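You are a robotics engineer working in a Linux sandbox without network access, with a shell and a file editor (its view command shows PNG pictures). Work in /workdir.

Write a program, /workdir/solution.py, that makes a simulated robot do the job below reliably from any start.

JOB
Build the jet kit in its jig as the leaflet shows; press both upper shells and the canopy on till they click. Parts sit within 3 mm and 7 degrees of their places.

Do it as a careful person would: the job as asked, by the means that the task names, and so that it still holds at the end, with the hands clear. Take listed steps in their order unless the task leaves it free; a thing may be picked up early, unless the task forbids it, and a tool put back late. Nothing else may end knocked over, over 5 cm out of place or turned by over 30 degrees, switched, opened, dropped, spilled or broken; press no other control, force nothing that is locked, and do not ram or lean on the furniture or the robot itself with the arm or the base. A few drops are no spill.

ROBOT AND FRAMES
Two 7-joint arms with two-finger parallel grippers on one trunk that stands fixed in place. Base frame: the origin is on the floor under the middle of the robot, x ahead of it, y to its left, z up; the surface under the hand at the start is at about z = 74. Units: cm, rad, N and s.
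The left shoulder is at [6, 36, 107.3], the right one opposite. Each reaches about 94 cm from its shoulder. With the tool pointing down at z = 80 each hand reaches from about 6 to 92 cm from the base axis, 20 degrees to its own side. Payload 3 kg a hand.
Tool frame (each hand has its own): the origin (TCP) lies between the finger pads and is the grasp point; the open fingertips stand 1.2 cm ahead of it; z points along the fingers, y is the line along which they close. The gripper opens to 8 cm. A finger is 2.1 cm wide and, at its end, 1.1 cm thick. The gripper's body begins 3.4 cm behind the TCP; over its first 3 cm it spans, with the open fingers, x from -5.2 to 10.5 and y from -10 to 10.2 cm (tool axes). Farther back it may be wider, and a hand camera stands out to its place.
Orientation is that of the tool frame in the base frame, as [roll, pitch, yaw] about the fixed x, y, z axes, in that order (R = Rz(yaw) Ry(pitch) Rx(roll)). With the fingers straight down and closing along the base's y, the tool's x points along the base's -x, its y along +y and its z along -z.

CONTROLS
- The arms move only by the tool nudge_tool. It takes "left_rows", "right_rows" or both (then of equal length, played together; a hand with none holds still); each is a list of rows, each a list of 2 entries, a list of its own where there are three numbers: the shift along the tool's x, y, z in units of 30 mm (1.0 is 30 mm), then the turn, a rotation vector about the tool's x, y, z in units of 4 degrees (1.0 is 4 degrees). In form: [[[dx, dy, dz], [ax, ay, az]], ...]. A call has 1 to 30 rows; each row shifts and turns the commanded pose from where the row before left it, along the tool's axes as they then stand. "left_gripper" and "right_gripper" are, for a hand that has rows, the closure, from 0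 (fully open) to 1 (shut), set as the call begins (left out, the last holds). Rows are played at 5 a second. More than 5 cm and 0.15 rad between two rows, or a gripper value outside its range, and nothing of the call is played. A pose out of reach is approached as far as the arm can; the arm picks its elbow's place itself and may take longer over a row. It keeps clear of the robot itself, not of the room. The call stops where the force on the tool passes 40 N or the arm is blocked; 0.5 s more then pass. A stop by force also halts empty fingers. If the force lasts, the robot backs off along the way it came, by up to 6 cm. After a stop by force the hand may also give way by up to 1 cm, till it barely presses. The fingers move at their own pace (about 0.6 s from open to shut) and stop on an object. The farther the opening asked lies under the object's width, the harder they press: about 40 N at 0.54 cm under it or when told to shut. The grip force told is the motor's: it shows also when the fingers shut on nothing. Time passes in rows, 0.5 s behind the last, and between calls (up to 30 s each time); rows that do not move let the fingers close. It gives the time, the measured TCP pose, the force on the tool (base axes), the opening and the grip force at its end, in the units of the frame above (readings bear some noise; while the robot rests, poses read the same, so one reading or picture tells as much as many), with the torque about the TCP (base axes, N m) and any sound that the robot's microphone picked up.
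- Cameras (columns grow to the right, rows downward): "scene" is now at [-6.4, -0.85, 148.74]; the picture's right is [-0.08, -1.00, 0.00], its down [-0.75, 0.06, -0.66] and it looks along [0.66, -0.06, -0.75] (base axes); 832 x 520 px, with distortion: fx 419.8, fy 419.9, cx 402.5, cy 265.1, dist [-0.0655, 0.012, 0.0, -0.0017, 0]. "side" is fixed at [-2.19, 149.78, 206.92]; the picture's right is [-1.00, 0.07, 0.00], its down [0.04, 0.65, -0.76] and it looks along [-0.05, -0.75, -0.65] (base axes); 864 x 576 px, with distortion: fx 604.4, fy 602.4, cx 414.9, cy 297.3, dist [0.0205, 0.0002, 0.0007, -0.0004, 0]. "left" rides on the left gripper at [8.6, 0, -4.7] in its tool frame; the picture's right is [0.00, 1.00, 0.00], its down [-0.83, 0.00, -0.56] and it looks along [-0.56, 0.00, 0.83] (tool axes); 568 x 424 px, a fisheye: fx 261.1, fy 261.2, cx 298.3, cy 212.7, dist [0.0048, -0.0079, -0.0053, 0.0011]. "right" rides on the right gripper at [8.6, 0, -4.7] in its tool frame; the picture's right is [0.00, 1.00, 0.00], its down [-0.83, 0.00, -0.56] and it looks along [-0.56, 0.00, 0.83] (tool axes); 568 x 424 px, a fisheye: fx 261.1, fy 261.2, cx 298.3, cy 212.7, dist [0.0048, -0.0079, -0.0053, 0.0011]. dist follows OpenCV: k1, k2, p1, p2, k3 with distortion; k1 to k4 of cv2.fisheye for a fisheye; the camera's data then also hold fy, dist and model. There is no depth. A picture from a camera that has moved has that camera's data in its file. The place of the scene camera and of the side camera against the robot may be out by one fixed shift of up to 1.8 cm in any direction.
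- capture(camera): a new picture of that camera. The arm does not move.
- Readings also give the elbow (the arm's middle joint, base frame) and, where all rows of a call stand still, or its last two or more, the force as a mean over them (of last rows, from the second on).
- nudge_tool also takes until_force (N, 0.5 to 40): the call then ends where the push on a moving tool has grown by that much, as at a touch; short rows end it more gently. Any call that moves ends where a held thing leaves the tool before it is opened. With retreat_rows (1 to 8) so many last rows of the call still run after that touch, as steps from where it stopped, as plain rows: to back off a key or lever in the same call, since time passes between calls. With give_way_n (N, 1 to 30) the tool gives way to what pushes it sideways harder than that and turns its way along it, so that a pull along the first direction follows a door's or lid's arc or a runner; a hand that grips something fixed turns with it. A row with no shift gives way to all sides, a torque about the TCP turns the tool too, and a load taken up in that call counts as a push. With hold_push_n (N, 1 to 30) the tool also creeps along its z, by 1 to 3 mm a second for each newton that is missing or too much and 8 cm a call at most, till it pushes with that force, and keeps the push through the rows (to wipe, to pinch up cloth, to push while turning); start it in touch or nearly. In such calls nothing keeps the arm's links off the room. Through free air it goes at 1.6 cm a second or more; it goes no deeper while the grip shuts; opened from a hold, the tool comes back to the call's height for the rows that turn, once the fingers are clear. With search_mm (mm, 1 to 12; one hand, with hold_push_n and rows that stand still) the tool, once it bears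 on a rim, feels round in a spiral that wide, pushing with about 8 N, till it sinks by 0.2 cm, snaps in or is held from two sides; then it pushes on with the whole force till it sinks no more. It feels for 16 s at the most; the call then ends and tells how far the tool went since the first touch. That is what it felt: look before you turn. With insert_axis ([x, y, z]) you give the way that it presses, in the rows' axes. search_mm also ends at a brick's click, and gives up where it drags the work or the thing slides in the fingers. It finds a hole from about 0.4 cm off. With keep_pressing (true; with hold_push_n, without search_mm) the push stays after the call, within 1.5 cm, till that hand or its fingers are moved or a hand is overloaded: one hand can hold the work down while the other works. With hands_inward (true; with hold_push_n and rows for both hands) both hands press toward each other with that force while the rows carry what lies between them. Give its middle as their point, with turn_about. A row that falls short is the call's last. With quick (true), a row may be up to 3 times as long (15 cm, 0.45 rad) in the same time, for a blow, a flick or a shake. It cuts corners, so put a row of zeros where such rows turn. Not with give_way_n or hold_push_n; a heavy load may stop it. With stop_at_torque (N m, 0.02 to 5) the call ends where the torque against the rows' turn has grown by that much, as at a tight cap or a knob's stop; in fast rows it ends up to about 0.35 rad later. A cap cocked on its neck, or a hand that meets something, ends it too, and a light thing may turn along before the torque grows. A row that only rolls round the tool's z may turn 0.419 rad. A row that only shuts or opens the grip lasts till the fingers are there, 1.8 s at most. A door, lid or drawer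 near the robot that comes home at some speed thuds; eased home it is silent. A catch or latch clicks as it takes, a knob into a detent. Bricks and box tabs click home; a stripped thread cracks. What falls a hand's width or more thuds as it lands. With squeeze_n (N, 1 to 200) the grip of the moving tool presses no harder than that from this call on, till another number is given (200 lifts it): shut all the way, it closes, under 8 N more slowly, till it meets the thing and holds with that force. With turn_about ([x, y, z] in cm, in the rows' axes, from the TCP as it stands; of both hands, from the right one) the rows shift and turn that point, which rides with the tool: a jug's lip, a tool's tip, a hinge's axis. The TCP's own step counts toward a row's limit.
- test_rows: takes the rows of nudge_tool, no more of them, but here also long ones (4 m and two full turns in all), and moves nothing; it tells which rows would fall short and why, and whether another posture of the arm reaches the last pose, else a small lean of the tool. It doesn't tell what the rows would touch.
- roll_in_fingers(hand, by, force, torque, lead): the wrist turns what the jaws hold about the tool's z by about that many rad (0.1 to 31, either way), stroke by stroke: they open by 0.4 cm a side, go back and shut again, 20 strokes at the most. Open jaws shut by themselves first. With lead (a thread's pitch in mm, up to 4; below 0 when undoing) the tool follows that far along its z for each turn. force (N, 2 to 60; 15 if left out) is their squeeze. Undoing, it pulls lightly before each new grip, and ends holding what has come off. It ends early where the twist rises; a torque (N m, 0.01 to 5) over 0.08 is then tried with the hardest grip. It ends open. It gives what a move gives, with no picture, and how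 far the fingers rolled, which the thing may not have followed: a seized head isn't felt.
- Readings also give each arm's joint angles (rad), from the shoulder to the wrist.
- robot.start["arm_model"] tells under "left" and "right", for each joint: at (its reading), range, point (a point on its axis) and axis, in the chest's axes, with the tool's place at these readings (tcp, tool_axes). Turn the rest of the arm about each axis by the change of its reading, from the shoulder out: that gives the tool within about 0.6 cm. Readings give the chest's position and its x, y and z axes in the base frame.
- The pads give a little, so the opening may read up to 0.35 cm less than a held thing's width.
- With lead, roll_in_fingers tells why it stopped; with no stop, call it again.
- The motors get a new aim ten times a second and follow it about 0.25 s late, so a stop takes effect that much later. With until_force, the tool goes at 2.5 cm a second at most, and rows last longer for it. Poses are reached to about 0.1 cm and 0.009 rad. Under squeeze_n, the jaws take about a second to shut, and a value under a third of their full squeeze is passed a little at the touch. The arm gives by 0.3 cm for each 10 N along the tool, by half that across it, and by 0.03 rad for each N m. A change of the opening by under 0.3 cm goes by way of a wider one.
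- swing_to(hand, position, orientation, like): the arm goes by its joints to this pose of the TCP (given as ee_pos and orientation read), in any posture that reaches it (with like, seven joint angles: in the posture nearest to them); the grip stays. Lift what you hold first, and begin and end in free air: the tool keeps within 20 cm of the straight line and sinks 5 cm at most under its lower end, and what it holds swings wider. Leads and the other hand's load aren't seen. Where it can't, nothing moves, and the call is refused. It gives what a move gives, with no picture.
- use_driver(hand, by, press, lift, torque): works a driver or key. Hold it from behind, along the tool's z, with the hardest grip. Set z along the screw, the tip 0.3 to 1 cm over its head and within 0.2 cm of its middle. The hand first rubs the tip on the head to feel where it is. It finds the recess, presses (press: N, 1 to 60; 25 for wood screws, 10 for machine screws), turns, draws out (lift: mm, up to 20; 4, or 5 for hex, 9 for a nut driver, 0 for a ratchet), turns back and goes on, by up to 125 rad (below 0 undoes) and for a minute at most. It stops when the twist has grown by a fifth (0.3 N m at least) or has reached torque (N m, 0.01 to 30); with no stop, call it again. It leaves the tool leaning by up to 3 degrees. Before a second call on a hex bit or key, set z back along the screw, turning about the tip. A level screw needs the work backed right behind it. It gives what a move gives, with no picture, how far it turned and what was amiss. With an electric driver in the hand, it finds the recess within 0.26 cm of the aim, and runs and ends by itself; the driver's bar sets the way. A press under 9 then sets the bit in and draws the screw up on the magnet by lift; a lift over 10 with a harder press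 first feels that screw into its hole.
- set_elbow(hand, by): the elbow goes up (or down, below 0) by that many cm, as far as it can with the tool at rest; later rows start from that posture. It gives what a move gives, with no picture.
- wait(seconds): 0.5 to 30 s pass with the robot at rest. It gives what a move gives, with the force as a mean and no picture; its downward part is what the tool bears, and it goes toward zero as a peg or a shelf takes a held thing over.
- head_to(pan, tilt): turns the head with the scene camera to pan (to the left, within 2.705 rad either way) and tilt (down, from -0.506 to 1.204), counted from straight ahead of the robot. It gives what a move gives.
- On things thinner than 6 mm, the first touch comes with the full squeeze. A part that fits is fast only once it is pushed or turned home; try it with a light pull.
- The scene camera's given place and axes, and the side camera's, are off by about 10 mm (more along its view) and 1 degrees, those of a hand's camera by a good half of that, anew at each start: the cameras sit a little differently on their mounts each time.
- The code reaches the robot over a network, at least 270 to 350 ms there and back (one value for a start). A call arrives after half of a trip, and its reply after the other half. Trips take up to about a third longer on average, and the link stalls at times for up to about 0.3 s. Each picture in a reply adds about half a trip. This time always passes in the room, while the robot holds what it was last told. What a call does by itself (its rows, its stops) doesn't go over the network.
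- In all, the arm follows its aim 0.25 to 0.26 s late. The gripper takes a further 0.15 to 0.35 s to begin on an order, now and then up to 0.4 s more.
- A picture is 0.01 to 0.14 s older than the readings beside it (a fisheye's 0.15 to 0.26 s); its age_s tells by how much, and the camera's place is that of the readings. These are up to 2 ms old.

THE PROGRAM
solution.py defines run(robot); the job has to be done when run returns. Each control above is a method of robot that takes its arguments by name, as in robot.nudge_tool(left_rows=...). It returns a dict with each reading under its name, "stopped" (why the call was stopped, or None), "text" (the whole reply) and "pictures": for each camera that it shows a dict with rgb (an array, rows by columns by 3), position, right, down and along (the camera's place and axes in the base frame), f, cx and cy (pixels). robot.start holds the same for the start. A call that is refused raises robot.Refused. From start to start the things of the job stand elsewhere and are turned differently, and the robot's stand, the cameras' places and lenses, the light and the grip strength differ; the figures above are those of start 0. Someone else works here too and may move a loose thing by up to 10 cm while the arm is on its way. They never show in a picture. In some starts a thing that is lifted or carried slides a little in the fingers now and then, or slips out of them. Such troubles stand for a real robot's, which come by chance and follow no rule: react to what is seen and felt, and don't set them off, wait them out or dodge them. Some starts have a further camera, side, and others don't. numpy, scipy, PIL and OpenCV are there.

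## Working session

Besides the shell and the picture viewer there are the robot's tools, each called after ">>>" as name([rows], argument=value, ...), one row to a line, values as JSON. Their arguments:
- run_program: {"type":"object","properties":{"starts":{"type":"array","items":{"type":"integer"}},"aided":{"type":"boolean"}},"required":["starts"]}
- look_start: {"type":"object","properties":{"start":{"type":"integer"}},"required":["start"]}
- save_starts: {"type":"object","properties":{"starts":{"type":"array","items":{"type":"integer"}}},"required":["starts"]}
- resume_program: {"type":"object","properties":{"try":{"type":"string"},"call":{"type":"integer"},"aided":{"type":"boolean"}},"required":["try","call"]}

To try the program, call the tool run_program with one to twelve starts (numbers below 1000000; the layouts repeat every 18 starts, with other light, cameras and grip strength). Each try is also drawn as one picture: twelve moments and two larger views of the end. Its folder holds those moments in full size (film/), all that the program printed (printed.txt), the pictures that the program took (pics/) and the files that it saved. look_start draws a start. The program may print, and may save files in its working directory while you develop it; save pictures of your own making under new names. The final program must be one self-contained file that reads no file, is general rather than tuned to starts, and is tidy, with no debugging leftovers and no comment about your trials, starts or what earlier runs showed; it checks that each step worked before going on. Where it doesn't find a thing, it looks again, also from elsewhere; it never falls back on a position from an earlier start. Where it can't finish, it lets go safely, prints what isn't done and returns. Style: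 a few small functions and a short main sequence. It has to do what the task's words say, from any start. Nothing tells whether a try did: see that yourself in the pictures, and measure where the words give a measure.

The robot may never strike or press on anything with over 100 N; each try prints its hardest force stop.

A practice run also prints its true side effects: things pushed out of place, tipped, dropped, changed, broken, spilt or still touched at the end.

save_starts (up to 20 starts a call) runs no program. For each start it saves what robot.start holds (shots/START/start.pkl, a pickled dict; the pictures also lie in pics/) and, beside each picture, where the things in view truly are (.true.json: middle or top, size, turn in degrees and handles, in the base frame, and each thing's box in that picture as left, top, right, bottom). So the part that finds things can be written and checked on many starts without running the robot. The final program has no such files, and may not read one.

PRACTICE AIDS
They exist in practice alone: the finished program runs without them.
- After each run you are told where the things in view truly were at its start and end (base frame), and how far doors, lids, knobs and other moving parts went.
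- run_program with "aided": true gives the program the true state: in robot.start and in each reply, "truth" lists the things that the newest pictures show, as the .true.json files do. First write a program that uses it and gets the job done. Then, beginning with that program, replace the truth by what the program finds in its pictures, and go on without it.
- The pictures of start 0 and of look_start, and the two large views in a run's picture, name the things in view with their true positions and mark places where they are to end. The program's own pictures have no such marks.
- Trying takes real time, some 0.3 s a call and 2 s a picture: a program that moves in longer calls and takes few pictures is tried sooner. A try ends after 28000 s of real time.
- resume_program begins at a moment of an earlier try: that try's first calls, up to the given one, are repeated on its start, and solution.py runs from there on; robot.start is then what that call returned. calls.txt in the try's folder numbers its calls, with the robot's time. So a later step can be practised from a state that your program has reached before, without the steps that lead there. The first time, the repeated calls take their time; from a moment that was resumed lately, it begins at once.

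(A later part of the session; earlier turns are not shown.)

```bash
cd /workdir; sed -n 235,290p src/b_shapes.py; sed -n 1,100p src/c_pic.py
```

```text
    return [loft([roof(0, 2.8), roof(14.6, 2.77), roof(18.15, 2.65)], "grey"), loft(spine, "grey"),
            *both_sides(*skirts, pocket(15.28, 2.62, (3.72, .85), (3.35, .47), 2.4, 3.61, "grey", 2.8))]


def canopy_bodies():
    stations = ((-3.28, .7), (-3.15, .8), (-2.12, 1.66), (-1.99, 1.7), (0, 1.82), (.13, 1.82), (2.2, 1.75), (3.17, 1.42), (3.3, 1.39))
    paints = ["iron", "glass", "iron", "glass", "iron", "glass", "glass", "iron"]
    return [loft([arch(x, 1.57, height, .57) for x, height in stations], paints)]


def fin_bodies():
    blade = [[(x, y, z) for x, y in aerofoil(lead, trail, t)] for lead, trail, t, z in ((-2.59, 2.63, .2, .93), (1.55, 3.82, .12, 5.82))]
    return [loft(blade, "rust"), block(0, 0, 3.1, .34, 0, .93, "rust"),
            plate([(-.53, 2.23), (1.49, 2.23), (1.75, 2.97), (.05, 2.97)], .21, "wood")]


def wing_bodies():
    stations = ((0, -3.54, 3.9, .41), (4, -1.64, 4.71, .4), (10.41, 2.1, 5.75, .16), (11.42, 2.68, 5.91, .14))
    return [loft([[(x, y, z) for x, z in aerofoil(lead, trail, t)] for y, lead, trail, t in stations], ["grey", "grey", "orange"])]


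def engine_bodies():
    profile = [(-3.32, .82), (-3.07, 1), (-1.2, 1), (-1.15, .9), (-.45, .9), (.2, 1), (3.04, 1), (3.32, .85)]
    return [turned(profile, ["steel"] * 3 + ["brass"] * 4)]


def nozzle_bodies():
    return [turned([(1.5, .66), (0, .66), (0, 1.12), (1.08, 1.15), (2.59, .9), (2.59, .85), (1.6, .7)], "iron")]


def nose_bodies():
    return [turned([(-1.5, .75), (0, .75), (0, 1.7), (-1.1, 1.64), (-2.2, 1.46), (-3.3, 1.11), (-4.4, .64), (-5.1, .24),
                    (-5.4, .04)], "black")]


SHAPES = {
    "hull": Shape(hull_bodies(), .3), "fixtures": Shape(fixture_bodies(), .3),
    "ballast": Shape([block(0, 0, 1.54, 1.73, 0, 1.51, "steel")], .12), "tub": Shape(tub_bodies()),
    "seat": Shape(seat_bodies(), .12), "intake": Shape(intake_bodies(), .15), "engine": Shape(engine_bodies()),
    "tailplane": Shape(tailplane_bodies(), .25), "spar": Shape(spar_bodies(), .25),
    "front shell": Shape(front_shell_bodies(), .25), "rear shell": Shape(rear_shell_bodies(), .35),
    "fin": Shape(fin_bodies()), "canopy": Shape(canopy_bodies()), "nozzle": Shape(nozzle_bodies(), .15),
    "nose cone": Shape(nose_bodies()),
    "starboard wing": Shape(wing_bodies(), .25), "port wing": Shape(mirrored(wing_bodies()), .25)}



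ROUND = ("engine", "nozzle", "nose cone")


@cache
def symmetries(kind):
    """The turns that leave a part as it was, other than the roll of a round one."""
    flips = {"ballast": [(0, 0, 180), (180, 0, 0), (0, 180, 0)], "spar": [(0, 0, 180)]}.get(kind, [])
    middle = pose((0, 0, SHAPES[kind].corners[:, 2].max() / 2))
    return [np.eye(4)] + [middle @ pose(axes=turn(*flip)) @ inv(middle) for flip in flips]


# ---------------------------------------------------------------- pictures

MAT_CORNERS = np.array([(-37.0, -17.0), (47.0, 17.0)])
MAT_THICKNESS = 1.0
TABLE_CORNERS = np.array([(-61.0, -20.8), (70.5, 40.0)])
GRID_CROSSING = np.array([1.0, .99])
GRID_PITCH = np.array([1.9905, 1.978])
GRID_HEIGHT = 0.045
FINGER = np.array([((-1.05, inner, back), (1.05, outer, front)) for front, back, inner, outer in
                   ((1.25, .3, 0, 1.12), (.3, -.6, 0, 1.4), (-.6, -1.4, .05, 1.9), (-1.4, -3.4, .7, 2.7))])
TONE_LOW, TONE_STEP, TONE_COUNT = np.array([2.5, -.8, -.95]), np.array([.1, .015, .015]), (36, 100, 94)


def given_camera(shot):
    axes = np.column_stack([shot["right"], shot["down"], shot["along"]])
    return pose(shot["position"], Rotation.from_matrix(axes).as_matrix())


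class Picture:
    """A picture and the camera that took it; a hand camera sits where its arm's calibration says."""

    tone_rows = None

    def __init__(self, shot, arm=None):
        self.rgb, self.arm, self.given = shot["rgb"], arm, given_camera(shot)
        self.focal, self.centre = np.array([shot["f"], shot.get("fy", shot["f"])]), np.array([shot["cx"], shot["cy"]])
        self.dist, self.fisheye = np.array(shot.get("dist", [0] * 5), float), shot.get("model") == "fisheye"
        if arm:
            self.tool, self.gap = self.given @ inv(arm.given_mount), arm.gap

    @property
    def camera(self):
        return self.tool @ self.arm.mount if self.arm else self.given

    @property
    def eye(self):
        return self.camera[:3, 3]

    def project(self, points):
        local, k = moved(inv(self.camera), points), self.dist
        across = np.hypot(local[..., 0], local[..., 1]) + 1e-9
        angle = np.arctan2(across, local[..., 2])
        if self.fisheye:
            radius = angle * np.polyval([k[3], k[2], k[1], k[0], 1], angle ** 2)
        else:
            radius = np.tan(np.minimum(angle, 1.0))
            radius = radius * np.polyval([k[4], k[1], k[0], 1], radius ** 2)
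        return (self.centre + self.focal * local[..., :2] * (radius / across)[..., None]).astype(np.float32)

    def sample(self, image, pixels):
        flat = pixels.reshape(len(pixels), -1, 2).astype(np.float32)
        return cv2.remap(image, flat, None, cv2.INTER_LINEAR).reshape(pixels.shape[:-1] + image.shape[2:])

    def plan_view(self, frame, xs, ys, z=0.0):
        """The picture as it lies on a level of a frame, indexed by x and y, and where it shows that level."""
        points = moved(frame, lattice(xs, ys, [z])[:, :, 0])
        pixels = self.project(points)
        return self.sample(self.rgb, pixels).astype(np.float32), self.shows(pixels)

    def shows(self, pixels):
        return self.sample(self.open_view, pixels) == 255

    @cached_property
    def open_view(self):
        """The pixels that show the room rather than the gripper or the rim of the lens."""
        mask = np.full(self.rgb.shape[:2], 255, np.uint8)
        if self.arm:
            mask[norm(lattice(*map(np.arange, mask.shape)) - self.centre[::-1], axis=-1) > self.focal[0]] = 0
            palm = self.project(moved(self.tool, [(2.2, y, -3.3) for y in np.linspace(-10, 10, 11)]))
            cv2.fillPoly(mask, [np.int32([(0, palm[0, 1]), *palm, (999, palm[-1, 1]), (999, 999), (0, 999)])], 0)
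            for pixels in self.project(moved(self.tool, box_corners(finger_boxes(self.gap, self.gap)) * (.8, 1, 1))):
                cv2.fillConvexPoly(mask, cv2.convexHull(pixels.round().astype(np.int32)), 0)
        return cv2.erode(mask, np.ones((5, 5), np.uint8), borderValue=0)

    @cached_property
    def plain(self):
        """The picture with the mat's thin grid lines taken out."""
        opened = cv2.morphologyEx(self.rgb, cv2.MORPH_OPEN, cv2.getStructuringElement(cv2.MORPH_ELLIPSE, (5, 5)))
        on_mat = cv2.erode(is_mat(opened).astype(np.uint8), np.ones((3, 3), np.uint8))
        return np.where(on_mat[..., None] > 0, opened, self.rgb)

    def tones(self, mat):
        """Each pixel's row in the table of tones, under the standard light."""
        if self.tone_rows is None:
            red, green, blue = np.moveaxis(np.log(cv2.blur(self.plain, (2, 2)) + np.float32(2)) + lighting(self, mat), -1, 0)
            steps = (np.dstack([(red + green + blue) / 3, red - green, blue - green]) - TONE_LOW) / TONE_STEP
            self.tone_rows = np.ravel_multi_index(steps.round().astype(int).T, TONE_COUNT, mode="clip").T.astype(np.int32)
        return self.tone_rows


@cache
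def odds_table():
    """For each tone and paint, from 0 to 255: how much better that paint explains it than bare ground or chance."""
    seen = np.float32(TONE_LOW + TONE_STEP * lattice(*map(np.arange, TONE_COUNT)).reshape(-1, 3))
    density = np.column_stack([(1 + (((seen - tone[:3]) / tone[3:]) ** 2).sum(1) / 5) ** -4 / tone[3:].prod()
                               for tone in np.float32(list(TONES.values()))])
    rivals = np.column_stack([density[:, 2:].max(1)] * 2 + [density[:, :2].max(1)] * (len(PAINTS) - 2))
    return np.uint8(255 * density / (density + rivals / 3 + 8))
```

```bash
cd /workdir; cat src/e_fit.py src/f_find.py src/g_kit.py
```

```text
# ---------------------------------------------------------------- matching shapes to pictures

NOTHING = np.zeros((0, 3, 3))


def edges_beside(picture, points, along, reach):
    """Across each edge point: pixels per cm of shift, and the offsets and strengths of the picture's edges."""
    pixels = picture.project(points[:, None] + np.vstack([np.zeros(3), .05 * np.eye(3)]))
    slope = (pixels[:, 1:] - pixels[:, :1]) / .05
    tangent = unit(np.einsum("ni,nij->nj", along, slope))
    normal, steps = tangent[:, ::-1] * (-1, 1), np.arange(-reach - 1, reach + 1.1, .5)
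    line = pixels[:, :1] + normal[:, None] * steps[:, None]
    profile = sum(picture.sample(picture.plain, line + k * tangent[:, None]).astype(np.float32) for k in (-1, 0, 1)) / 3
    change = norm(profile[:, 2:] - profile[:, :-2], axis=2) / (profile.mean((1, 2))[:, None] + 25)
    before, at, after = change[:, :-2], change[:, 1:-1], change[:, 2:]
    peak = (at >= before) & (at > after)
    offsets = steps[2:-2] + peak * .25 * (before - after) / np.minimum(before - 2 * at + after, -1e-9)
    return dot(slope, normal[:, None]), offsets, peak * at ** 2 / (at ** 2 + .12 ** 2)


def refine(shape, guess, pictures, spread, axes=np.eye(3), reaches=(7, 4, 2), others=NOTHING):
    """Move a shape till its edges lie on those in the pictures; gives the pose and the share of edges found.

    spread says how far the guess may be out along (cm) and about (degrees) the given axes.
    """
    where, total, support = guess, np.zeros(6), 0
    stiffness = np.diag(4 / np.r_[spread[:3], np.radians(spread[3:])] ** 2)
    for reach in reaches:
        pivot, parts = pose(moved(where, shape.centre), axes), []
        for picture in pictures:
            points, along, weight = shape.visible_edges(where, picture, others)
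            if len(points):
                points = moved(where, points)
                slope, offsets, strength = edges_beside(picture, points, along @ where[:3, :3].T, reach)
                parts.append((np.c_[slope @ axes, np.cross(points - pivot[:3, 3], slope) @ axes], offsets, strength, weight))
        if not parts:
            return guess, 0
        slope, offsets, strength, weight = map(np.concatenate, zip(*parts))
        step = np.zeros(6)
        for blur in np.geomspace(.45 * reach, .7, 8):
            pull = strength * np.exp(-.5 * ((offsets - (slope @ step)[:, None]) / blur) ** 2)
            found = pull.sum(1)
            weighted = slope.T * weight / (found + .15)
            step = np.linalg.solve(weighted * found @ slope + stiffness, weighted @ dot(pull, offsets) - stiffness @ total)
        where, total = pivot @ twist(step) @ inv(pivot) @ where, total + step
        support = np.average(np.minimum(found, 1), weights=weight)
    return where, support


class Imprint:
    """The edges of a held part just as one picture shows them; it serves as the part's shape in later pictures."""

    def __init__(self, shape, where, picture):
        self.seen, self.support = refine(shape, where, [picture], (.08, .04, .04, 1, 1, 1), picture.tool[:3, :3], (4, 2))
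        points, along, _ = shape.visible_edges(self.seen, picture, NOTHING)
        points, along = moved(self.seen, points), along @ self.seen[:3, :3].T
        slope, offsets, strength = edges_beside(picture, points, along, 2)
        best = np.arange(len(points)), (strength * np.exp(-offsets ** 2 / 12)).argmax(1)
        points, plain = points + slope * (offsets[best] / dot(slope, slope))[:, None], strength[best] > .25
        self.centre, self.edges, self.along = shape.centre, moved(inv(where), points[plain]), along[plain] @ where[:3, :3]

    def visible_edges(self, *_):
        return self.edges, self.along, np.ones(len(self.edges))


# ---------------------------------------------------------------- finding parts

CELL = .25
LEVELS = np.arange(-1, 4.6, .5)


@cache
def rests(kind):
    """The ways a part can lie on a level surface, upright first."""
    shape = SHAPES[kind]
    hull, found = ConvexHull(shape.corners), [pose((0, 0, -shape.corners[:, 2].min()))]
    for face in hull.equations[np.argsort(-hull.equations[:, 3])]:
        axes = Rotation.align_vectors([-UP], [face[:3]])[0].as_matrix()
        points, centre = shape.corners @ axes.T, axes @ shape.centre
        feet = points[points[:, 2] < points[:, 2].min() + .08]
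        margin = -(ConvexHull(feet[:, :2], qhull_options="QJ").equations @ np.r_[centre[:2], 1]).max()
        alike = [rest[2, :3] @ same[:3, :3] @ axes[2] > .97 for rest in found for same in symmetries(kind)]
        if margin > .2 * (centre[2] - feet[0, 2]) and not any(alike) and (kind not in ROUND or abs(axes[2, 0]) > .9):
            found.append(pose((0, 0, -points[:, 2].min()), axes))
    return found


def leanings(kind):
    """The ways an upright part can lean on the edge of the mat."""
    shape, found = SHAPES[kind], []
    for axis, lever in zip(np.eye(3), np.ptp(shape.corners, axis=0)[1::-1] / 2):
        step = min(20, np.degrees(1.3 / lever))
        found += [rests(kind)[0] @ pose(shape.centre, turn(*axis * angle * side)) @ pose(-shape.centre)
                  for angle in np.arange(step, 28, step) for side in (-1, 1)]
    return found


def spread_out(items, count):
    return items[np.linspace(0, len(items) - 1, min(count, len(items))).astype(int)]


@cache
def templates(kind):
    return [(template(SHAPES[kind], rest), rest_is_level) for poses, rest_is_level in ((rests(kind), True), (leanings(kind), False))
            for rest in poses]


def template(shape, rest):
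    """What shows of a resting part from above: skin and its paints, edges and their ways, and the ground around."""
    eye, middle = moved(inv(rest), (0, 0, 40)), moved(rest, shape.centre) * (1, 1, 0)
    skin = np.flatnonzero(~hidden(shape.skin, eye, shape.triangles) & (np.abs(shape.normals @ rest[2, :3]) > .3))
    edges = np.flatnonzero(~hidden(shape.edges, eye, shape.triangles) & (np.abs(shape.along @ rest[2, :3]) < .7)
                           & (shape.outline(eye) | shape.sharp))
    skin, edges, span = spread_out(skin, 50), spread_out(edges, 60), np.arange(-12, 12, .2)
    around = lattice(span, span, [0]).reshape(-1, 3)
    distance = KDTree((moved(rest, shape.cloud) - middle) * (1, 1, 0)).query(around, distance_upper_bound=1)[0]
    along = shape.along[edges] @ rest[:3, :3].T
    return (moved(rest, shape.skin[skin]) - middle, shape.paints[skin], moved(rest, shape.edges[edges]) - middle,
            np.degrees(np.arctan2(along[:, 1], along[:, 0])), around[spread_out(np.flatnonzero(np.abs(distance - .7) < .1), 30)],
            shifted(rest, -middle))


class Sweep:
    """What a set of pictures shows on levels over a patch of the bench: paints, ways of edges and bare ground."""

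    def __init__(self, pictures, mat, corners, margin=11):
        corners = np.clip(corners, *TABLE_CORNERS)
        self.xs, self.ys = (np.arange(low - margin, high + margin, CELL) for low, high in corners.T)
        self.pictures, self.mat, self.spots = pictures, mat, lattice(self.xs, self.ys, [0])[:, :, 0]
        total = np.zeros((len(LEVELS), len(self.xs), len(self.ys), len(PAINTS) + 3), np.float32)
        for picture in pictures:
            self.add(total, picture)
        total /= total[..., -1:] + .01
        *paints, cosine, sine, _ = np.moveaxis(total, -1, 0)
        ways = [np.float16(np.cos(angle) * cosine + np.sin(angle) * sine) for angle in np.arange(8) * np.pi / 4]
        self.volume = np.stack([np.maximum(*paints[:2]), *paints[1:], *ways], out=np.empty((len(PAINTS) + 8, *sine.shape), np.float16))
        self.edginess = cv2.blur(np.hypot(cosine, sine)[2:7].mean(0), (7, 7)) * within(corners, self.spots)

    def add(self, total, picture):
        eye = moved(inv(self.mat), picture.eye)
        near = tuple(slice(*np.searchsorted(axis, (at - 1.2 * eye[2], at + 1.2 * eye[2])))
                     for axis, at in zip((self.xs, self.ys), eye))
        spots, smooth = self.spots[near], cv2.GaussianBlur(picture.plain, (0, 0), 1).astype(np.float32)
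        if min(spots.shape[:2]) < 3:
            return
        weight = np.float32(1 + (norm(spots[..., :2] - eye[:2], axis=-1) / eye[2]) ** 2) ** -4
        odds = odds_table()[picture.tones(self.mat)]
        for level, z in zip(total, LEVELS):
            pixels = picture.project(moved(self.mat, spots + z * UP))
            view = picture.sample(smooth, pixels)
            across, along = np.gradient(view, axis=(0, 1)) / (view.mean(2, keepdims=True) + 25)
            edge = np.dstack([dot(along, along) - dot(across, across), -2 * dot(across, along)])
            edge /= np.hypot(edge[..., :1], edge[..., 1:]) + .08 ** 2
            layers = np.dstack([picture.sample(odds, pixels) / np.float32(255), edge, np.ones_like(weight)])
            level[near] += layers * (weight * picture.shows(pixels))[..., None]

    def index(self, channels, points):
        levels = np.clip(2 * (points[:, 2] - LEVELS[0]), 0, len(LEVELS) - 1)
        return np.c_[channels, levels, points[:, :2] / CELL].round().astype(int) @ self.volume.strides // self.volume.itemsize

    def likely_spots(self, shape, taken):
        """Spots where the middle of a shape may be."""
        paints = self.volume[np.bincount(shape.paints).argmax(), 1:7].mean(0, np.float32)
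        promise = cv2.dilate(cv2.blur(paints, (5, 5)) + .2, np.ones((7, 7))) * np.minimum(self.edginess, .2)
        spots, promise = self.spots[promise > 0], promise[promise > 0]
        promise[KDTree(taken * (1, 1, 0)).query(spots, distance_upper_bound=1)[0] < .8] = 0
        return spots[np.argsort(-promise)[:min(7000, np.count_nonzero(promise))]]

    def matches(self, pattern, spots, base, yaws):
        """The best spots for a template on a level, at each yaw, with their scores."""
        skin, paints, edges, ways, around, rest = pattern
        points, flat = np.vstack([skin, around, edges]) + base * UP, self.volume.ravel()
        weights = np.float32(np.concatenate([np.full(len(p), w / len(p)) for p, w in ((skin, 1.5), (around, .8), (edges, 2))]))
        starts = self.index(0 * spots[:, 0], spots - self.spots[0, 0] + LEVELS[0] * UP)[:, None]
        for yaw in yaws if len(spots) else ():
            channels = np.r_[paints, 0 * around[:, 0], len(PAINTS) + ((ways + yaw) / 22.5).round() % 8]
            offsets = self.index(channels, points @ turn(z=yaw).T)
            some = np.argsort(-flat[starts + offsets[::5]] @ weights[::5])[:300]
            scores = flat[starts[some] + offsets] @ weights
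            for _ in range(3):
                best = scores.argmax()
                yield scores[best], pose(spots[some[best]] + base * UP, turn(z=yaw)) @ rest
                scores[norm(spots[some] - spots[some[best]], axis=1) < 2.5] = -9

    def proposals(self, kind, taken):
        """For the few best sites away from taken points, the best upright and other poses (in the mat's frame) of a part."""
        shape, found, sites = SHAPES[kind], [], []
        spots, yaws = self.likely_spots(shape, taken), np.arange(0, 360, 360 / (int(14 * shape.radius) + 6))
        on_mat, on_table = within(MAT_CORNERS, spots, -.5), ~within(MAT_CORNERS, spots, .5)
        at_edge = within(MAT_CORNERS, spots, -shape.radius) & ~within(MAT_CORNERS, spots, 1)
        for count, (pattern, level) in enumerate(templates(kind)):
            for allowed, base in ((on_mat, 0), (on_table, -MAT_THICKNESS)) if level else ((at_edge, -MAT_THICKNESS / 2),):
                found += [(score, count == 0, where) for score, where in self.matches(pattern, spots[allowed], base, yaws)]
        for _, upright, where in sorted(found, key=lambda entry: -entry[0]):
            centre = moved(where, shape.centre)
            site = next((site for site in sites if norm((site[0] - centre)[:2]) < 2.5), None)
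            if site is None and len(sites) < 5:
                sites.append(site := (centre, [], []))
            like = site and site[1 + upright]
            if site and len(like) < 4 and all(apart(kind, where, other) > .2 * shape.radius + .5 for other in like):
                like.append(where)
        return [poses for _, *poses in sites]


def apart(kind, first, second):
    """How far the corners of a part lie apart, at most, between two poses."""
    corners = spread_out(SHAPES[kind].corners, 16)
    return min(norm(moved(first @ same, corners) - moved(second, corners), axis=1).max() for same in symmetries(kind))


def likeness(shape, where, pictures, mat, others=NOTHING):
    """How well the colours in the pictures agree with the paints of a shape."""
    chosen, agreed, total = spread_out(np.arange(len(shape.skin)), 400), 0, 1e-6
    for picture in pictures:
        seen = chosen[shape.in_sight(shape.skin[chosen], where, picture, others)]
        if len(seen):
            points = moved(where, shape.skin[seen])
            facing = np.abs(dot(unit(points - picture.eye), shape.normals[seen] @ where[:3, :3].T))
            columns, rows = picture.project(points).round().astype(int).T
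            odds = odds_table()[picture.tones(mat)[rows, columns], shape.paints[seen]]
            agreed, total = agreed + facing @ odds / 255, total + facing.sum()
    return agreed / total


@dataclass
class Match:
    where: np.ndarray
    quality: float


def nearest(pictures, point, count=4):
    showing = [picture for picture in pictures if picture.shows(picture.project(point[None]))[0]]
    return sorted(showing, key=lambda picture: norm(picture.eye - point))[:count]


def matched(kind, guess, pictures, mat, spread=(.5, .5, .4, 8, 8, 8), others=NOTHING):
    shape = SHAPES[kind]
    pictures = nearest(pictures, moved(guess, shape.centre))
    where, support = refine(shape, guess, pictures, spread, others=others)
    upright = where[2, 2] > .8 or kind in ROUND
    return Match(where, support * likeness(shape, where, pictures, mat, others) * (1 if upright else .85))


def best_of(matches):
    return max(matches, key=lambda match: match.quality, default=Match(np.eye(4), 0))


def exposure(shape, where, pictures, others):
    """The share of a shape's outside that other things leave in sight."""
    points = spread_out(shape.skin, 150)
    free, seen = (sum(shape.in_sight(points, where, picture, triangles).sum() for picture in pictures)
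                  for triangles in (NOTHING, others))
    return seen / max(free, 1)


def search(kind, sweep, taken, hiders):
    """The best match for a part in the pictures of a sweep; hiders gives the triangles of other things near a point."""
    def tried(guess):
        centre = moved(sweep.mat @ guess, SHAPES[kind].centre)
        pictures, others = nearest(sweep.pictures, centre), hiders(centre)
        match = matched(kind, sweep.mat @ guess, pictures, sweep.mat, others=others)
        return Match(match.where, match.quality * min(1, exposure(SHAPES[kind], match.where, pictures, others) / .7) ** 2)
    sites = [(best_of(tried(poses[0]) for poses in site if poses), site) for site in sweep.proposals(kind, taken)]
    return best_of(match for first, site in sorted(sites, key=lambda entry: -entry[0].quality)[:2]
                   for match in [first, *(tried(guess) for poses in site for guess in poses[1:])])


# ---------------------------------------------------------------- the kit

@dataclass(frozen=True)
class Step:
    """A part's place in the frame of the part that takes it, how far it goes in, and which way."""
    kind: str
    at: tuple
    depth: float
    host: str = "hull"
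    way: tuple = (0, 0, -1)
    clicks: bool = False


LEAFLET = [
    Step("tub", (-4.01, 0, 2.62), .35), Step("ballast", (-8.59, 0, 2.62), .36),
    Step("seat", (-1.28, 0, .37), 1.4, "tub"), Step("seat", (1.52, 0, .37), 1.4, "tub"),
    Step("intake", (-1.91, 3.09, 2.62), .27), Step("intake", (-1.91, -3.09, 2.62), .27),
    Step("engine", (11, 1.7, 3.62), .68), Step("engine", (11, -1.7, 3.62), .68),
    Step("tailplane", (16.65, 0, 2.62), .3), Step("spar", (5.39, 0, 2.62), .45),
    Step("front shell", (-4.88, 0, 2.6), 2.4, clicks=True), Step("rear shell", (.42, 0, 2.6), 2.6, clicks=True),
    Step("fin", (15.27, 2.62, 2.75), .86, "rear shell"), Step("fin", (15.27, -2.62, 2.75), .86, "rear shell"),
    Step("canopy", (.87, 0, 2.36), 1.1, "front shell", clicks=True),
    Step("nozzle", (19, 1.7, 3.87), 1.5, way=(-1, 0, 0)), Step("nozzle", (19, -1.7, 3.87), 1.5, way=(-1, 0, 0)),
    Step("nose cone", (-10.41, 0, 3.4), 1.6, way=(1, 0, 0)),
    Step("starboard wing", (0, 4.3, .96), 3.9, "spar", (0, -1, 0)), Step("port wing", (0, -4.3, .96), 3.9, "spar", (0, 1, 0))]
INSIDE, OUTSIDE = LEAFLET[:10], LEAFLET[10:]

# Where the rests on the mat hold a part, if it lies in one.
CRADLES = {"engine": [(11.17, -11, 1), (20.97, -11, 1)], "nozzle": [(27.84, -12.47, 1.1), (33.64, -12.47, 1.1)],
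           "fin": [(41.35, -8.15, 0), (41.35, -12.95, 0)], "nose cone": [(-15.5, -13.03, 1.72)],
           "starboard wing": [(39.75, .5, 1.74)], "port wing": [(29.78, 13, 1.74)]}


@dataclass(frozen=True)
class Pinch:
    """Two opposite faces of a part: their middle, their turn from facing y, and their length and height."""
    middle: tuple
    facing: tuple
    size: tuple
    cost: float = 0
    least_bite: float = .45

    def axes(self, lean):
        return turn(*self.facing) @ turn(y=lean) @ FINGERS_DOWN


SIDES, ENDS, FLATS = (0, 0, 0), (0, 0, 90), (90, 0, 0)
PINCHES = {
    "tub": [Pinch((0, 0, .8), SIDES, (5, 1.5)), Pinch((0, 0, .9), ENDS, (2.5, 1.3), 1.5)],
    "ballast": [Pinch((0, 0, .75), SIDES, (1.5, 1.5)), Pinch((0, 0, .75), ENDS, (1.7, 1.5))],
    "seat": [Pinch((.38, 0, 1.9), SIDES, (.6, 1.25), least_bite=.7), Pinch((0, 0, .65), SIDES, (1.3, 1.3), .5),
             Pinch((.34, 0, 2.15), ENDS, (.9, 1.4), 1, .7), Pinch((0, 0, .65), ENDS, (1.3, 1.3), .5)],
    "intake": [Pinch((0, 0, 1.2), SIDES, (3.4, 2.1)), Pinch((0, 0, 2), ENDS, (1.45, .65), 1.5, .8),
               Pinch((0, 0, 1.14), FLATS, (3.4, 1.45), .5)],
    "engine": [Pinch((0, 0, 0), ENDS, (1.1, 1.1), least_bite=.7), Pinch((.6, 0, 0), SIDES, (3, .6), 1.5, .6)],
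    "tailplane": [Pinch((0, 0, 1.4), ENDS, (2.3, .85)), Pinch((0, 0, 1.4), SIDES, (2.3, .85), .2)],
    "spar": [Pinch((0, 0, 1.5), ENDS, (2.8, 1.7)), Pinch((0, 0, 1.8), SIDES, (2.8, 1.1), .2)],
    "front shell": [Pinch((-1, 0, 1.25), SIDES, (4.5, 1.9), least_bite=.8)],
    "rear shell": [Pinch((6.8, 0, 3.4), SIDES, (4.5, .9), least_bite=.8)],
    "fin": [Pinch((1, 0, 3.4), SIDES, (2.2, 2.2), least_bite=1)],
    "canopy": [Pinch((.3, 0, .7), SIDES, (3, 1.1), least_bite=.7), Pinch((.5, 0, 1.3), SIDES, (3, .7), 1.5),
               Pinch((0, 0, .35), ENDS, (2.4, .7), 1)],
    "nozzle": [Pinch((1.4, 0, 0), (roll, 0, 0), (1.6, .6), least_bite=.6) for roll in (0, -10, 10, -18, 18)],
    "nose cone": [Pinch((-1, 0, 0), (roll, 0, 0), (1.8, .6), least_bite=.6) for roll in (0, -15, 15)],
    **{kind: [Pinch((1.7, side * 4.2, 0), (0, 0, 90 - side * sweep), (3, .6), cost, .75) for sweep, cost in ((19, 0), (12, .3))]
       for kind, side in (("starboard wing", 1), ("port wing", -1))}}
PRESS_POINTS = {"front shell": (-3.8, 0, 2.49), "rear shell": (6.8, 0, 3.85), "canopy": (.3, 0, 1.82)}
SQUEEZE = 35
FINGERTIP, PAD_HALF_WIDTH, PAD_BACK = 1.25, 1.05, -.6
LEAST_PLAY = .7
SPAR_SOCKET = (5.39, 0, DECK + .1 + FINGERTIP)


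def hand_boxes(closed, opened):
    return np.concatenate([finger_boxes(closed, opened), PALM + [[-.3], [.3]]])


def distance_to(boxes, points, most):
    """How near any of the points comes to any of the boxes, up to a limit."""
    points = points[((points > boxes[:, 0].min(0) - most) & (points < boxes[:, 1].max(0) + most)).all(1)]
    outside = np.maximum(np.maximum(boxes[:, :1] - points, points - boxes[:, 1:]), 0)
    return np.sqrt(dot(outside, outside).min(initial=most ** 2))


@dataclass(frozen=True, eq=False)
class Grip:
    """A pose of the tool in a part's frame."""
    tool: np.ndarray
    width: float
    cost: float


def pad_places(pinch, axes):
    """Places of the TCP (along the tool's axes) at which the pads cover enough of a pinch's faces, with their costs."""
    face = lattice(np.linspace(-.5, .5, 11), [0], np.linspace(-.5, .5, 9)).reshape(-1, 3) * (pinch.size[0], 0, pinch.size[1])
    face, middle = (face @ turn(*pinch.facing).T + pinch.middle) @ axes, np.array(pinch.middle) @ axes
    reach = min(np.ptp(face[:, 0]) / 2 // .5 * .5, 1.5)
    for bite, aside in itertools.product(pinch.least_bite + np.array([0, .25, .55, .95]), np.arange(-reach, reach + .1, .5)):
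        tcp = np.array([middle[0] + aside, middle[1], face[:, 2].min() + bite - FINGERTIP])
        covered = face[under_pads(face - tcp)]
        share = len(covered) / len(face) * np.prod(pinch.size) / min(2, np.prod(pinch.size))
        if share > .3:
            yield tcp, pinch.cost + .6 / min(share, 1.2) + .5 * norm(covered.mean(0) - middle)


def under_pads(points, margin=0.0):
    return (np.abs(points[:, 0]) < PAD_HALF_WIDTH + margin) & (points[:, 2] > PAD_BACK) & (points[:, 2] < FINGERTIP + margin)


@cache
def grips(kind, pinch, lean):
    """The ways to take a pinch with a leaning tool in which only the pads touch the part; a list for each camera side."""
    points, axes = np.vstack([SHAPES[kind].skin, SHAPES[kind].edges]), pinch.axes(lean)
    points = points[norm(points - pinch.middle, axis=1) < 12]
    across = (points - pinch.middle) @ turn(*pinch.facing)
    widest = np.ptp(across[(np.abs(across[:, ::2]) < np.array(pinch.size) / 2 + .1).all(1), 1]) + .2
    found = {0: [], 180: []}
    for tcp, cost in sorted(pad_places(pinch, axes), key=lambda entry: entry[1]):
        local = points @ axes - tcp
        ends = np.sort(local[under_pads(local, .1), 1])[[0, -1]]
        width, off = np.ptp(ends), (0, ends.mean(), 0)
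        boxes = hand_boxes(width + LEAST_PLAY, width + LEAST_PLAY)
        for flip in found if width < min(widest, FULL_OPENING - LEAST_PLAY) else ():
            if distance_to(boxes, (local - off) @ turn(z=flip), .3) > .25:
                found[flip].append(Grip(pose(axes @ (tcp + off), axes @ turn(z=flip)), width, cost))
    return [family for family in found.values() if family]
```

```bash
cd /workdir; cat src/h_bench.py src/i_look.py
```

```text
# ---------------------------------------------------------------- the bench, and moving about over it

def rim(corners, z):
    ring = corners[[[0, 0], [1, 0], [1, 1], [0, 1], [0, 0]], (0, 1)]
    points = np.vstack([np.linspace(a, b, int(norm(b - a) / .4)) for a, b in zip(ring, ring[1:])])
    return np.c_[points, np.full(len(points), z)]


MAT_RIM = rim(MAT_CORNERS, 0)
SURROUNDINGS = np.vstack([rim(TABLE_CORNERS, -MAT_THICKNESS),
                          [(x, 20 + .66 * z, z - MAT_THICKNESS) for x in range(-18, 30) for z in range(26)]])
WALL = 71.5
TALLEST_LOOSE = 3.5
MAT_PULL = 10.0


@dataclass(eq=False)
class Thing:
    """A part, where it is (None if that isn't known), and the step that it fulfils once it is fitted."""
    kind: str
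    where: np.ndarray = None
    step: Step = None

    @property
    def shape(self):
        return SHAPES[self.kind]

    @property
    def centre(self):
        return moved(self.where, self.shape.centre)

    @property
    def cloud(self):
        return moved(self.where, self.shape.cloud)


class Bench:
    """The arms, the frames of the mat and the table, and all things on them."""

    def __init__(self, robot):
        self.robot, self.sounds = robot, []
        self.arms = [Arm(robot, side, self.sounds) for side in ("left", "right")]
        self.mat = self.table = pose((62, 0, 75), turn(z=-90))
        self.fixtures, self.hull = Thing("fixtures"), Thing("hull")
        self.parts = [Thing(step.kind) for step in LEAFLET]
        self.pulled, self.doubt = False, None

    def known(self, *without):
        return [thing for thing in [self.fixtures, self.hull, *self.parts] if thing.where is not None and thing not in without]

    def loose(self, *without):
        return [thing for thing in self.known(self.fixtures, self.hull, *without) if not thing.step]

    def host(self, step):
        return next(thing for thing in [self.hull, *self.parts] if thing.kind == step.host)

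    def place(self, step):
        host = self.host(step)
        frame = host.where if host is self.hull or host.step else self.place(next(s for s in LEAFLET if s.kind == host.kind))
        return frame @ pose(step.at)

    def rides_on_mat(self, thing):
        points = moved(inv(self.mat), thing.cloud)
        return points[:, 2].min() > -.2 and within(MAT_CORNERS, points.mean(0))

    def on_jet(self, where, shape):
        x, y, z = moved(inv(self.hull.where) @ where, shape.centre)
        return bool(z > DECK and -16 < x < 24 and abs(y) < 14)

    def shift_mat(self, mat):
        for thing in [thing for thing in self.known() if self.rides_on_mat(thing)]:
            thing.where = mat @ inv(self.mat) @ thing.where
        self.mat = mat

    def ground(self, points):
        """The height of what lies under points: the mat, the table or the floor."""
        table = np.where(within(TABLE_CORNERS, moved(inv(self.table), points)), self.table[2, 3] - MAT_THICKNESS, 0)
        return np.where(within(MAT_CORNERS, moved(inv(self.mat), points)), self.mat[2, 3], table)

    def obstacles(self, *without):
        return np.vstack([moved(self.mat, MAT_RIM), moved(self.table, SURROUNDINGS), *(t.cloud for t in self.known(*without))])

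    def in_the_way(self, point, *without):
        """The triangles of the things that may hide what is near a point."""
        triangles = np.concatenate([NOTHING, *(moved(thing.where, thing.shape.triangles) for thing in self.known(*without))])
        sizes = norm(np.ptp(triangles, axis=1), axis=1)
        return triangles[(norm(triangles.mean(1) - point, axis=1) < 9 + sizes / 2) & (sizes > .5)]

    def room(self, tool, boxes, cloud, most):
        """The clearance of boxes that ride on the tool, up to a limit."""
        corners, wrist = moved(tool, box_corners(boxes)), moved(inv(self.table) @ tool, (0, 0, -21))
        free = min((corners[..., 2] - self.ground(corners)).min(),
                   WALL - max(moved(inv(self.table), corners)[..., 0].max(), wrist[0] + 12))
        return min(free, distance_to(boxes, moved(inv(tool), cloud), most)) if free > 0 else 0

    def route(self, arm, target, boxes, cloud):
        """Poses that lead up, round in the arm's natural way, and down to a target, no higher than is safe."""
        (goal,), _ = arm.postures([target])
        arc = arm.chain(np.linspace(arm.joints, goal, 60))[0]
        shares = np.linspace(0, 1, 60)[:, None]
        errors = (1 - shares) * difference(arc[0], arm.aim) + shares * difference(arc[-1], target)
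        arc = np.array([frame @ twist(error) for frame, error in zip(arc, errors)])
        arc[:, 2, 3] = np.linspace(arm.aim[2, 3], target[2, 3], 60)
        for height in np.arange(arc[:, 2, 3].min(), self.mat[2, 3] + 45, 1.5):
            arc[:, 2, 3] = np.maximum(arc[:, 2, 3], height)
            lowest = (arc[:, 2, :3] @ box_corners(boxes).reshape(-1, 3).T + arc[:, 2, 3:]).min()
            if lowest > self.mat[2, 3] + TALLEST_LOOSE and all(self.room(tool, boxes, cloud, 2) > 1.5 for tool in arc[::2]):
                break
        return list(arc)

    def travel(self, arm, target, **options):
        """Take a hand, and the thing that it holds, through free air to a pose."""
        for other in self.arms:
            if other is not arm:
                self.park(other)
        boxes = hand_boxes(0, max(arm.gap, options.get("opening", 0)))
        if arm.load:
            held = moved(arm.held, arm.load.shape.corners)
            boxes = np.concatenate([boxes, [(held.min(0), held.max(0))]])
        arc = self.route(arm, target, boxes, self.obstacles(arm.load))
        if arm.follow(paced([arm.aim, arc[0]]) + paced(arc) + paced([arc[-1], target]), **options):
            return
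        if not arm.stopped:
            arm.glide(self.aloft(arm.aim))
        if arm.stopped or not (arm.swing(self.aloft(target)) and arm.glide(target)):
            arm.mishaps.append(target)
            raise Trouble(f"the {arm.side} hand did not get through")

    def aloft(self, tool):
        return shifted(tool, UP * max(0, self.mat[2, 3] + 22 - tool[2, 3]))

    def park(self, arm):
        if norm((arm.aim - arm.parking)[:3, 3]) < 1:
            return
        arc = self.route(arm, arm.parking, hand_boxes(0, arm.gap), self.obstacles())
        arm.follow(paced([arm.aim, arc[0]]) + paced(arc[:30]))
        if not arm.swing(arm.parking) and not (arm.glide(shifted(arm.aim, 10 * UP)) and arm.swing(arm.parking)):
            raise Trouble(f"the {arm.side} arm cannot get out of the way")

    def easiest(self, tools, opening):
        """Of some tool poses, the one that an arm takes with the least strain and with room for its hand, and that arm."""
        cloud = self.obstacles()
        tools = [tool for tool in tools if self.room(tool, hand_boxes(opening, opening), cloud, .3) > .1]
        strains = np.array([arm.postures(tools)[1] + (arm.aim is arm.parking) / 2 for arm in self.arms if tools])
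        if not np.isfinite(strains).any():
            raise Trouble("no hand gets to where it is needed")
        arm, tool = np.unravel_index(strains.argmin(), strains.shape)
        return self.arms[arm], tools[tool]

    def viewpoint(self, arm, eye, point, spin=None):
        """A free tool pose with the camera at the eye and the point in plain view, or None; spin is a wish for its yaw."""
        turns = np.array(list(itertools.product(range(0, 360, 15), (0, 18, 34))))
        tools = np.array([pose(axes=turn(z=yaw) @ turn(y=pitch) @ FINGERS_DOWN) for yaw, pitch in turns])
        tools[:, :3, 3] = eye - tools[:, :3, :3] @ arm.mount[:3, 3]
        rays = unit((inv(tools @ arm.mount) @ np.r_[point, 1])[:, :3])
        off = np.hypot(np.degrees(np.arcsin(rays[:, 0])) / 45, (np.degrees(np.arctan2(rays[:, 1], rays[:, 2])) + 17) / 20)
        joints, strain = arm.postures(tools)
        detour = np.abs(joints - arm.joints).sum(1) if spin is None else np.abs((turns[:, 0] - spin + 180) % 360 - 180) / 30
        costs, cloud = np.where(off < 1, strain + off ** 2 + detour, np.inf), self.obstacles()
        return next((tools[i] for i in costs.argsort() if costs[i] < np.inf
                     and self.room(tools[i], hand_boxes(0, FULL_OPENING), cloud, 3) > 2), None)

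    def view(self, arm, eye, point, spin=None):
        """A list with the picture of a point from an eye, empty if the camera cannot get there."""
        tool = self.viewpoint(arm, eye, point, spin)
        if tool is None:
            return []
        try:
            self.travel(arm, tool, opening=FULL_OPENING)
        except Trouble:
            return []
        return [arm.picture()]

    def handiest(self, point):
        """The arm that is best placed to work at a point."""
        def awkwardness(arm):
            reach = norm((point - arm.shoulder)[:2])
            return max(reach - 65, 0) + 3 * max(38 - reach, 0) + 8 * (arm.aim[2, 3] > arm.parking[2, 3] - 1) + reach / 100
        return min(self.arms, key=awkwardness)

    def views_of(self, point, height, count=3, arm=None):
        """Pictures of a point from several sides."""
        arm, pictures = arm or self.handiest(point), []
        inward = unit((arm.shoulder - point) * (1, 1, 0))
        for yaw, aside, above in ((115, .6, 1), (0, .6, 1), (-115, .6, 1), (0, 0, 1.1), (70, .8, 1), (-70, .8, 1), (180, .6, 1),
                                  (0, 1, 1.1), (0, .5, 1.5), (60, .7, 1.5), (-60, .7, 1.5)):
            if len(pictures) < count:
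                pictures += self.view(arm, point + height * (turn(z=yaw) @ inward * aside + above * UP), point)
        return pictures


def paced(path):
    """Poses along a path, a row apart, that end with a pause; none if the path leads nowhere."""
    steps = np.array([difference(a, b) for a, b in zip(path, path[1:])])
    rows = np.r_[0, np.cumsum(np.maximum(norm(steps[:, :3], axis=1) / 4, norm(steps[:, 3:], axis=1) / .13) + 1e-9)]
    places = np.interp(np.linspace(0, rows[-1], int(rows[-1]) + 2)[1:], rows, np.arange(len(path)) * (1 - 1e-9))
    return [path[int(at)] @ twist(steps[int(at)] * (at % 1)) for at in places] + [path[-1]] if rows[-1] > 1e-4 else []


# ---------------------------------------------------------------- looking

PRESENT = .22
WHOLE_BENCH = np.array([(-58, -21), (62, 27.0)])


def glimpse_mat(bench):
    """A first idea of where the mat is, from the head's camera."""
    for arm in bench.arms:
        bench.park(arm)
    for pan, tilt in ((0, .85), (.3, .85), (-.3, .85), (0, 1.1), (0, .6)):
        bench.robot.head_to(pan=pan, tilt=tilt)
        mat = mat_outline([Picture(bench.robot.capture(camera="scene")["pictures"]["scene"])], bench.mat, .4)
        if mat is not None:
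            return mat
    raise Trouble("the cutting mat is not in sight")


def fly_over(bench, arm, height=23):
    """Pictures of an arm's half of the bench, with the camera turned differently for each."""
    columns, way = ((-44, -27, -10), -1) if arm.side == "left" else ((41, 24, 7), 1)
    spots = [(x, y, 0) for y, order in ((-15, 1), (0, -1), (15, 1)) for x in columns[::order]]
    return [picture for count, spot in enumerate(moved(bench.table, spots))
            for picture in bench.view(arm, spot + height * UP, spot, way * (26 * count - 30))]


def on_grid(grid, rough):
    """The mat's frame from a frame on any crossing of its grid and a rough idea of it."""
    lines = (moved(inv(grid), rough[:3, 3])[:2] + GRID_CROSSING) / GRID_PITCH
    return grid @ pose((*lines.round() * GRID_PITCH - GRID_CROSSING, 0))


def survey(bench):
    """Calibrate the hand cameras, and find the mat, the hull and the parts."""
    bench.mat = bench.table = glimpse_mat(bench)
    pictures = []
    for arm in bench.arms:
        own = fly_over(bench, arm)
        grid, pictures = calibrate(arm, own, bench.mat), pictures + own
    rough = mat_outline(pictures, bench.mat, .3)
    bench.mat = bench.table = bench.fixtures.where = on_grid(grid, bench.mat if rough is None else rough)
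    bench.hull.where = refine(SHAPES["hull"], bench.mat, nearest(pictures, bench.mat[:3, 3], 6), (.2, .2, .02, .1, .1, 1))[0]
    for kind, places in CRADLES.items():
        for thing, at in zip([thing for thing in bench.parts if thing.kind == kind], places):
            thing.where = bench.mat @ pose(at)
    sweep = Sweep(pictures, bench.mat, WHOLE_BENCH)
    for thing in sorted(bench.parts, key=lambda thing: -thing.shape.radius):
        if thing.where is None:
            match = find(bench, thing, sweep)
            note("found", thing.kind, match)
            thing.where = match.where if match.quality > PRESENT else None


def find(bench, thing, sweep, *ruled_out):
    """The best match for a part in a sweep, away from other things and from points that are ruled out."""
    taken = np.vstack([moved(bench.table, SURROUNDINGS), *(other.cloud for other in bench.known(thing)), *ruled_out])
    return search(thing.kind, sweep, moved(inv(bench.mat), taken), lambda point: bench.in_the_way(point, thing))


def follow_mat(bench, pictures):
    """Take up a small shift of the mat from the grid in some pictures."""
    grid = bench.mat @ pose((*GRID_CROSSING, 0))
    for _ in range(2):
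        marks = [grid_marks(picture, grid) for picture in pictures]
        for spread in (12, 6, 3, 1.5, .7):
            axis, place, pixel, slope = grid_equations(pictures, marks, grid)
            if min(np.bincount(axis, minlength=2)) < 30:
                return
            step = grid_step(axis, place, pixel, slope[:, 6:], spread)[0]
            grid = grid @ twist([*step[:2], 0, 0, 0, step[2]])
    bench.shift_mat(grid @ pose((*-GRID_CROSSING, 0)))


def cradle_under(bench, kind, where):
    """The point of the cradle that holds a part in a pose, or None."""
    return next((at for at in moved(bench.mat, CRADLES.get(kind, np.zeros((0, 3)))) if norm(at - where[:3, 3]) < .6), None)


def rested(bench, kind, where, pictures, others):
    """A measured pose made level where the part plainly lies flat on the ground or in its cradle."""
    shape, centre = SHAPES[kind], moved(where, SHAPES[kind].centre)
    if kind in ROUND and abs(where[2, 0]) < .7:
        where = where @ pose(axes=turn(x=-np.degrees(np.arctan2(where[2, 1], where[2, 2]))))
    rest = max(rests(kind), key=lambda rest: rest[2, :3] @ where[2, :3])
    tilt = Rotation.align_vectors([UP], [where[:3, :3] @ rest[2, :3]])[0]
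    level = pose(centre, tilt.as_matrix()) @ pose(-centre) @ where
    cradle = cradle_under(bench, kind, where)
    rise = bench.ground(centre) - moved(level, shape.corners)[:, 2].min() if cradle is None else cradle[2] - level[2, 3]
    if tilt.magnitude() * shape.radius > .2 + .01 * shape.radius or abs(rise) > .25:
        return where
    return refine(shape, shifted(level, rise * UP), pictures, (.2, .2, .005, .05, .05, 3), reaches=(3, 2), others=others)[0]


def askew(shape, where):
    """Poses near one, as of a part that has caught on a rim."""
    middle, tilt = pose(shape.centre), min(.25, .8 / shape.radius)
    return [where @ middle @ twist(np.r_[.55 * side + .25 * UP, lean * np.cross(UP, side)]) @ inv(middle)
            for side in np.vstack([np.eye(3)[:2], -np.eye(3)[:2]]) for lean in (-tilt, tilt)]


def close_look(bench, thing, guess):
    """The pose of a loose part that may lie near a guess, from close by; None if it is not there."""
    thing.where, centre = guess, moved(guess, thing.shape.centre)
    pictures = bench.views_of(centre, max(12, 1.7 * thing.shape.radius))
    others, on_jet = bench.in_the_way(centre, thing), bench.on_jet(guess, thing.shape)
    match = best_of(matched(thing.kind, where, pictures, bench.mat, others=others)
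                    for where in [guess] + askew(thing.shape, guess) * on_jet)
    if pictures and (thing.kind not in CRADLES or match.quality < PRESENT):
        patch = moved(inv(bench.mat), centre)[:2] + [[-1.5], [1.5]]
        match = best_of([match, find(bench, thing, Sweep(pictures, bench.mat, patch, thing.shape.radius + 2))])
    note("close", thing.kind, match)
    enough = PRESENT if cradle_under(bench, thing.kind, match.where) is None else .65 * PRESENT
    return rested(bench, thing.kind, match.where, pictures, others) if match.quality > enough else None


def guesses(bench, thing):
    """Where a part may be: where it was last, then what a look round that spot and over the whole bench suggests."""
    last, tried = thing.where, []
    if last is not None:
        yield last
    for reach in (13, None, None) if last is not None else (None, None):
        thing.where = None
        if reach:
            centre = np.r_[moved(last, thing.shape.centre)[:2], bench.mat[2, 3]]
            pictures, patch = bench.views_of(centre, 21, 4), moved(inv(bench.mat), centre)[:2] + [[-reach], [reach]]
        else:
            pictures, patch = [p for arm in bench.arms for p in fly_over(bench, arm, 21 + len(tried))], WHOLE_BENCH
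        sweep = Sweep(pictures, bench.mat, patch)
        for _ in range(2):
            match = find(bench, thing, sweep, *tried)
            note("wide", thing.kind, match)
            if match.quality < .7 * PRESENT:
                break
            yield match.where
            tried.append(moved(match.where, thing.shape.cloud))


def locate(bench, thing):
    """Measure a loose part, wherever it has got to."""
    for guess in guesses(bench, thing):
        thing.where = close_look(bench, thing, guess)
        if thing.where is not None:
            return
    raise Trouble(f"the {thing.kind} is nowhere to be seen")


def review(bench, point):
    """Look round a point, and find anew the loose parts that were near it and are not there any more."""
    pictures = bench.views_of(point, 21, 4)
    for thing in bench.loose():
        if norm((thing.centre - point)[:2]) < 17:
            match = matched(thing.kind, thing.where, pictures, bench.mat, others=bench.in_the_way(thing.centre, thing))
            note("review", thing.kind, match, apart(thing.kind, thing.where, match.where))
            if match.quality < .8 * PRESENT or norm(moved(match.where, thing.shape.centre) - thing.centre) > .4:
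                locate(bench, thing)


def take_imprint(bench, arm):
    """See that the fingers have closed on the part as planned, and note how it looks between them."""
    thing, picture = arm.load, arm.picture()
    imprint = Imprint(thing.shape, picture.tool @ arm.held, picture)
    note("held", thing.kind, imprint.support, likeness(thing.shape, imprint.seen, [picture], bench.mat), difference(arm.held, inv(picture.tool) @ imprint.seen))
    if imprint.support * likeness(thing.shape, imprint.seen, [picture], bench.mat) < .3 * PRESENT:
        raise Trouble(f"the {thing.kind} does not sit in the fingers as it should")
    arm.imprint = imprint


def track_held(arm, picture):
    """Take up a slide of the held part in the fingers, if its imprint fits clearly better elsewhere."""
    def fitted(slide, spread, reaches):
        guess = picture.tool @ twist(slide) @ arm.held
        where, support = refine(arm.imprint, guess, [picture], spread, picture.tool[:3, :3], reaches)
        return Match(inv(picture.tool) @ where, support - .12 * apart(arm.load.kind, inv(picture.tool) @ where, arm.held))
    still = fitted(np.zeros(6), (.01, .01, .01, .1, .1, .1), (2,))
    slides = itertools.product(np.arange(-.8, .9, .4), [0], (-.4, 0, .4, .8), [0], np.arange(-.3, .4, .15), [0])
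    slid = best_of(fitted(np.array(slide), (.2, .06, .2, 2, 5, 2), (5, 2)) for slide in slides if still.quality < .65)
    note("track", arm.load.kind, len(arm.imprint.edges), still, slid, difference(arm.held, slid.where) if slid.quality else "")
    if slid.quality > 1.4 * still.quality + .05:
        arm.held = slid.where
    arm.load.where = picture.tool @ arm.held


def measure_fitted(bench, thing, pictures, play):
    """Refine the pose of the hull, or of a part that sits level on it, by about so much."""
    spread = (play, play, .005, .05, .05, 20 * play / thing.shape.radius + .2)
    thing.where = refine(thing.shape, thing.where, pictures, spread, bench.mat[:3, :3], (7, 4, 2) if play > .09 else (3, 2),
                         bench.in_the_way(thing.centre, thing))[0]


def is_home(bench, step, where):
    """Whether a pose of a part is that of a step, well within the tolerance."""
    place = bench.place(step)
    where = min((where @ same for same in symmetries(step.kind)), key=lambda where: norm(where - place))
    middle = pose(SHAPES[step.kind].centre)
    error = difference(place @ middle, where @ middle)
    note("misfit", step.kind, error)
    aside, angle = (.45, 8) if step.depth > .8 else (.28, 6)
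    return (norm(error[:3]) < aside and -error[:3] @ step.way < min(.22, .55 * step.depth)
            and np.degrees(norm(error[4:] if step.kind in ROUND else error[3:])) < angle)


def seen_home(bench, thing, step, pictures):
    """Whether pictures show a part in the place of a step rather than caught beside it; updates its pose."""
    place, others = bench.place(step), bench.in_the_way(bench.place(step)[:3, 3], thing)
    proud = [place @ pose(-np.array(step.way) * out) for out in np.arange(.4, step.depth + .4, .5)]
    seated = matched(thing.kind, place, pictures, bench.mat, (.2, .2, .15, 2, 2, 3), others)
    rival = best_of(matched(thing.kind, where, pictures, bench.mat, others=others) for where in proud + askew(thing.shape, place))
    note("sits", thing.kind, seated, rival, difference(place, rival.where))
    match = seated if seated.quality > .87 * rival.quality else rival
    thing.where = match.where
    return is_home(bench, step, match.where) and match.quality > .5 * PRESENT


def look_at_jet(bench, point, height):
    """Pictures of a point on the jet from several sides; the mat and the hull are measured anew in them."""
    pictures = bench.views_of(point, height)
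    follow_mat(bench, pictures)
    measure_fitted(bench, bench.hull, pictures, .1)
    return pictures


def sight_spar(bench, step):
    """Measure how the bare end of the spar stands, since the spar has some play in the hull."""
    spar = bench.host(step)
    pictures = look_at_jet(bench, moved(bench.place(step), -2.5 * np.array(step.way)), 11)
    before = spar.where
    spar.where = refine(spar.shape, spar.where, pictures, (.08, .03, .005, 1.5, .05, 1), bench.mat[:3, :3], (4, 2),
                        bench.in_the_way(spar.centre, spar))[0]
    note("spar", difference(before, spar.where), difference(bench.hull.where @ pose((5.39, 0, 2.62)), spar.where))


def inspect(bench, thing, step):
    """Look closely at a part that was let go in its place, and tell whether it sits there; a click has told already."""
    pictures = look_at_jet(bench, moved(bench.place(step), thing.shape.centre), max(12, 1.5 * thing.shape.radius))
    if step.host not in ("hull", "spar"):
        measure_fitted(bench, bench.host(step), pictures, .08)
    if not seen_home(bench, thing, step, pictures) and not step.clicks:
        return False
    if step.way[2]:
        thing.where = bench.place(step)
        measure_fitted(bench, thing, pictures, .15)
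    return True
```

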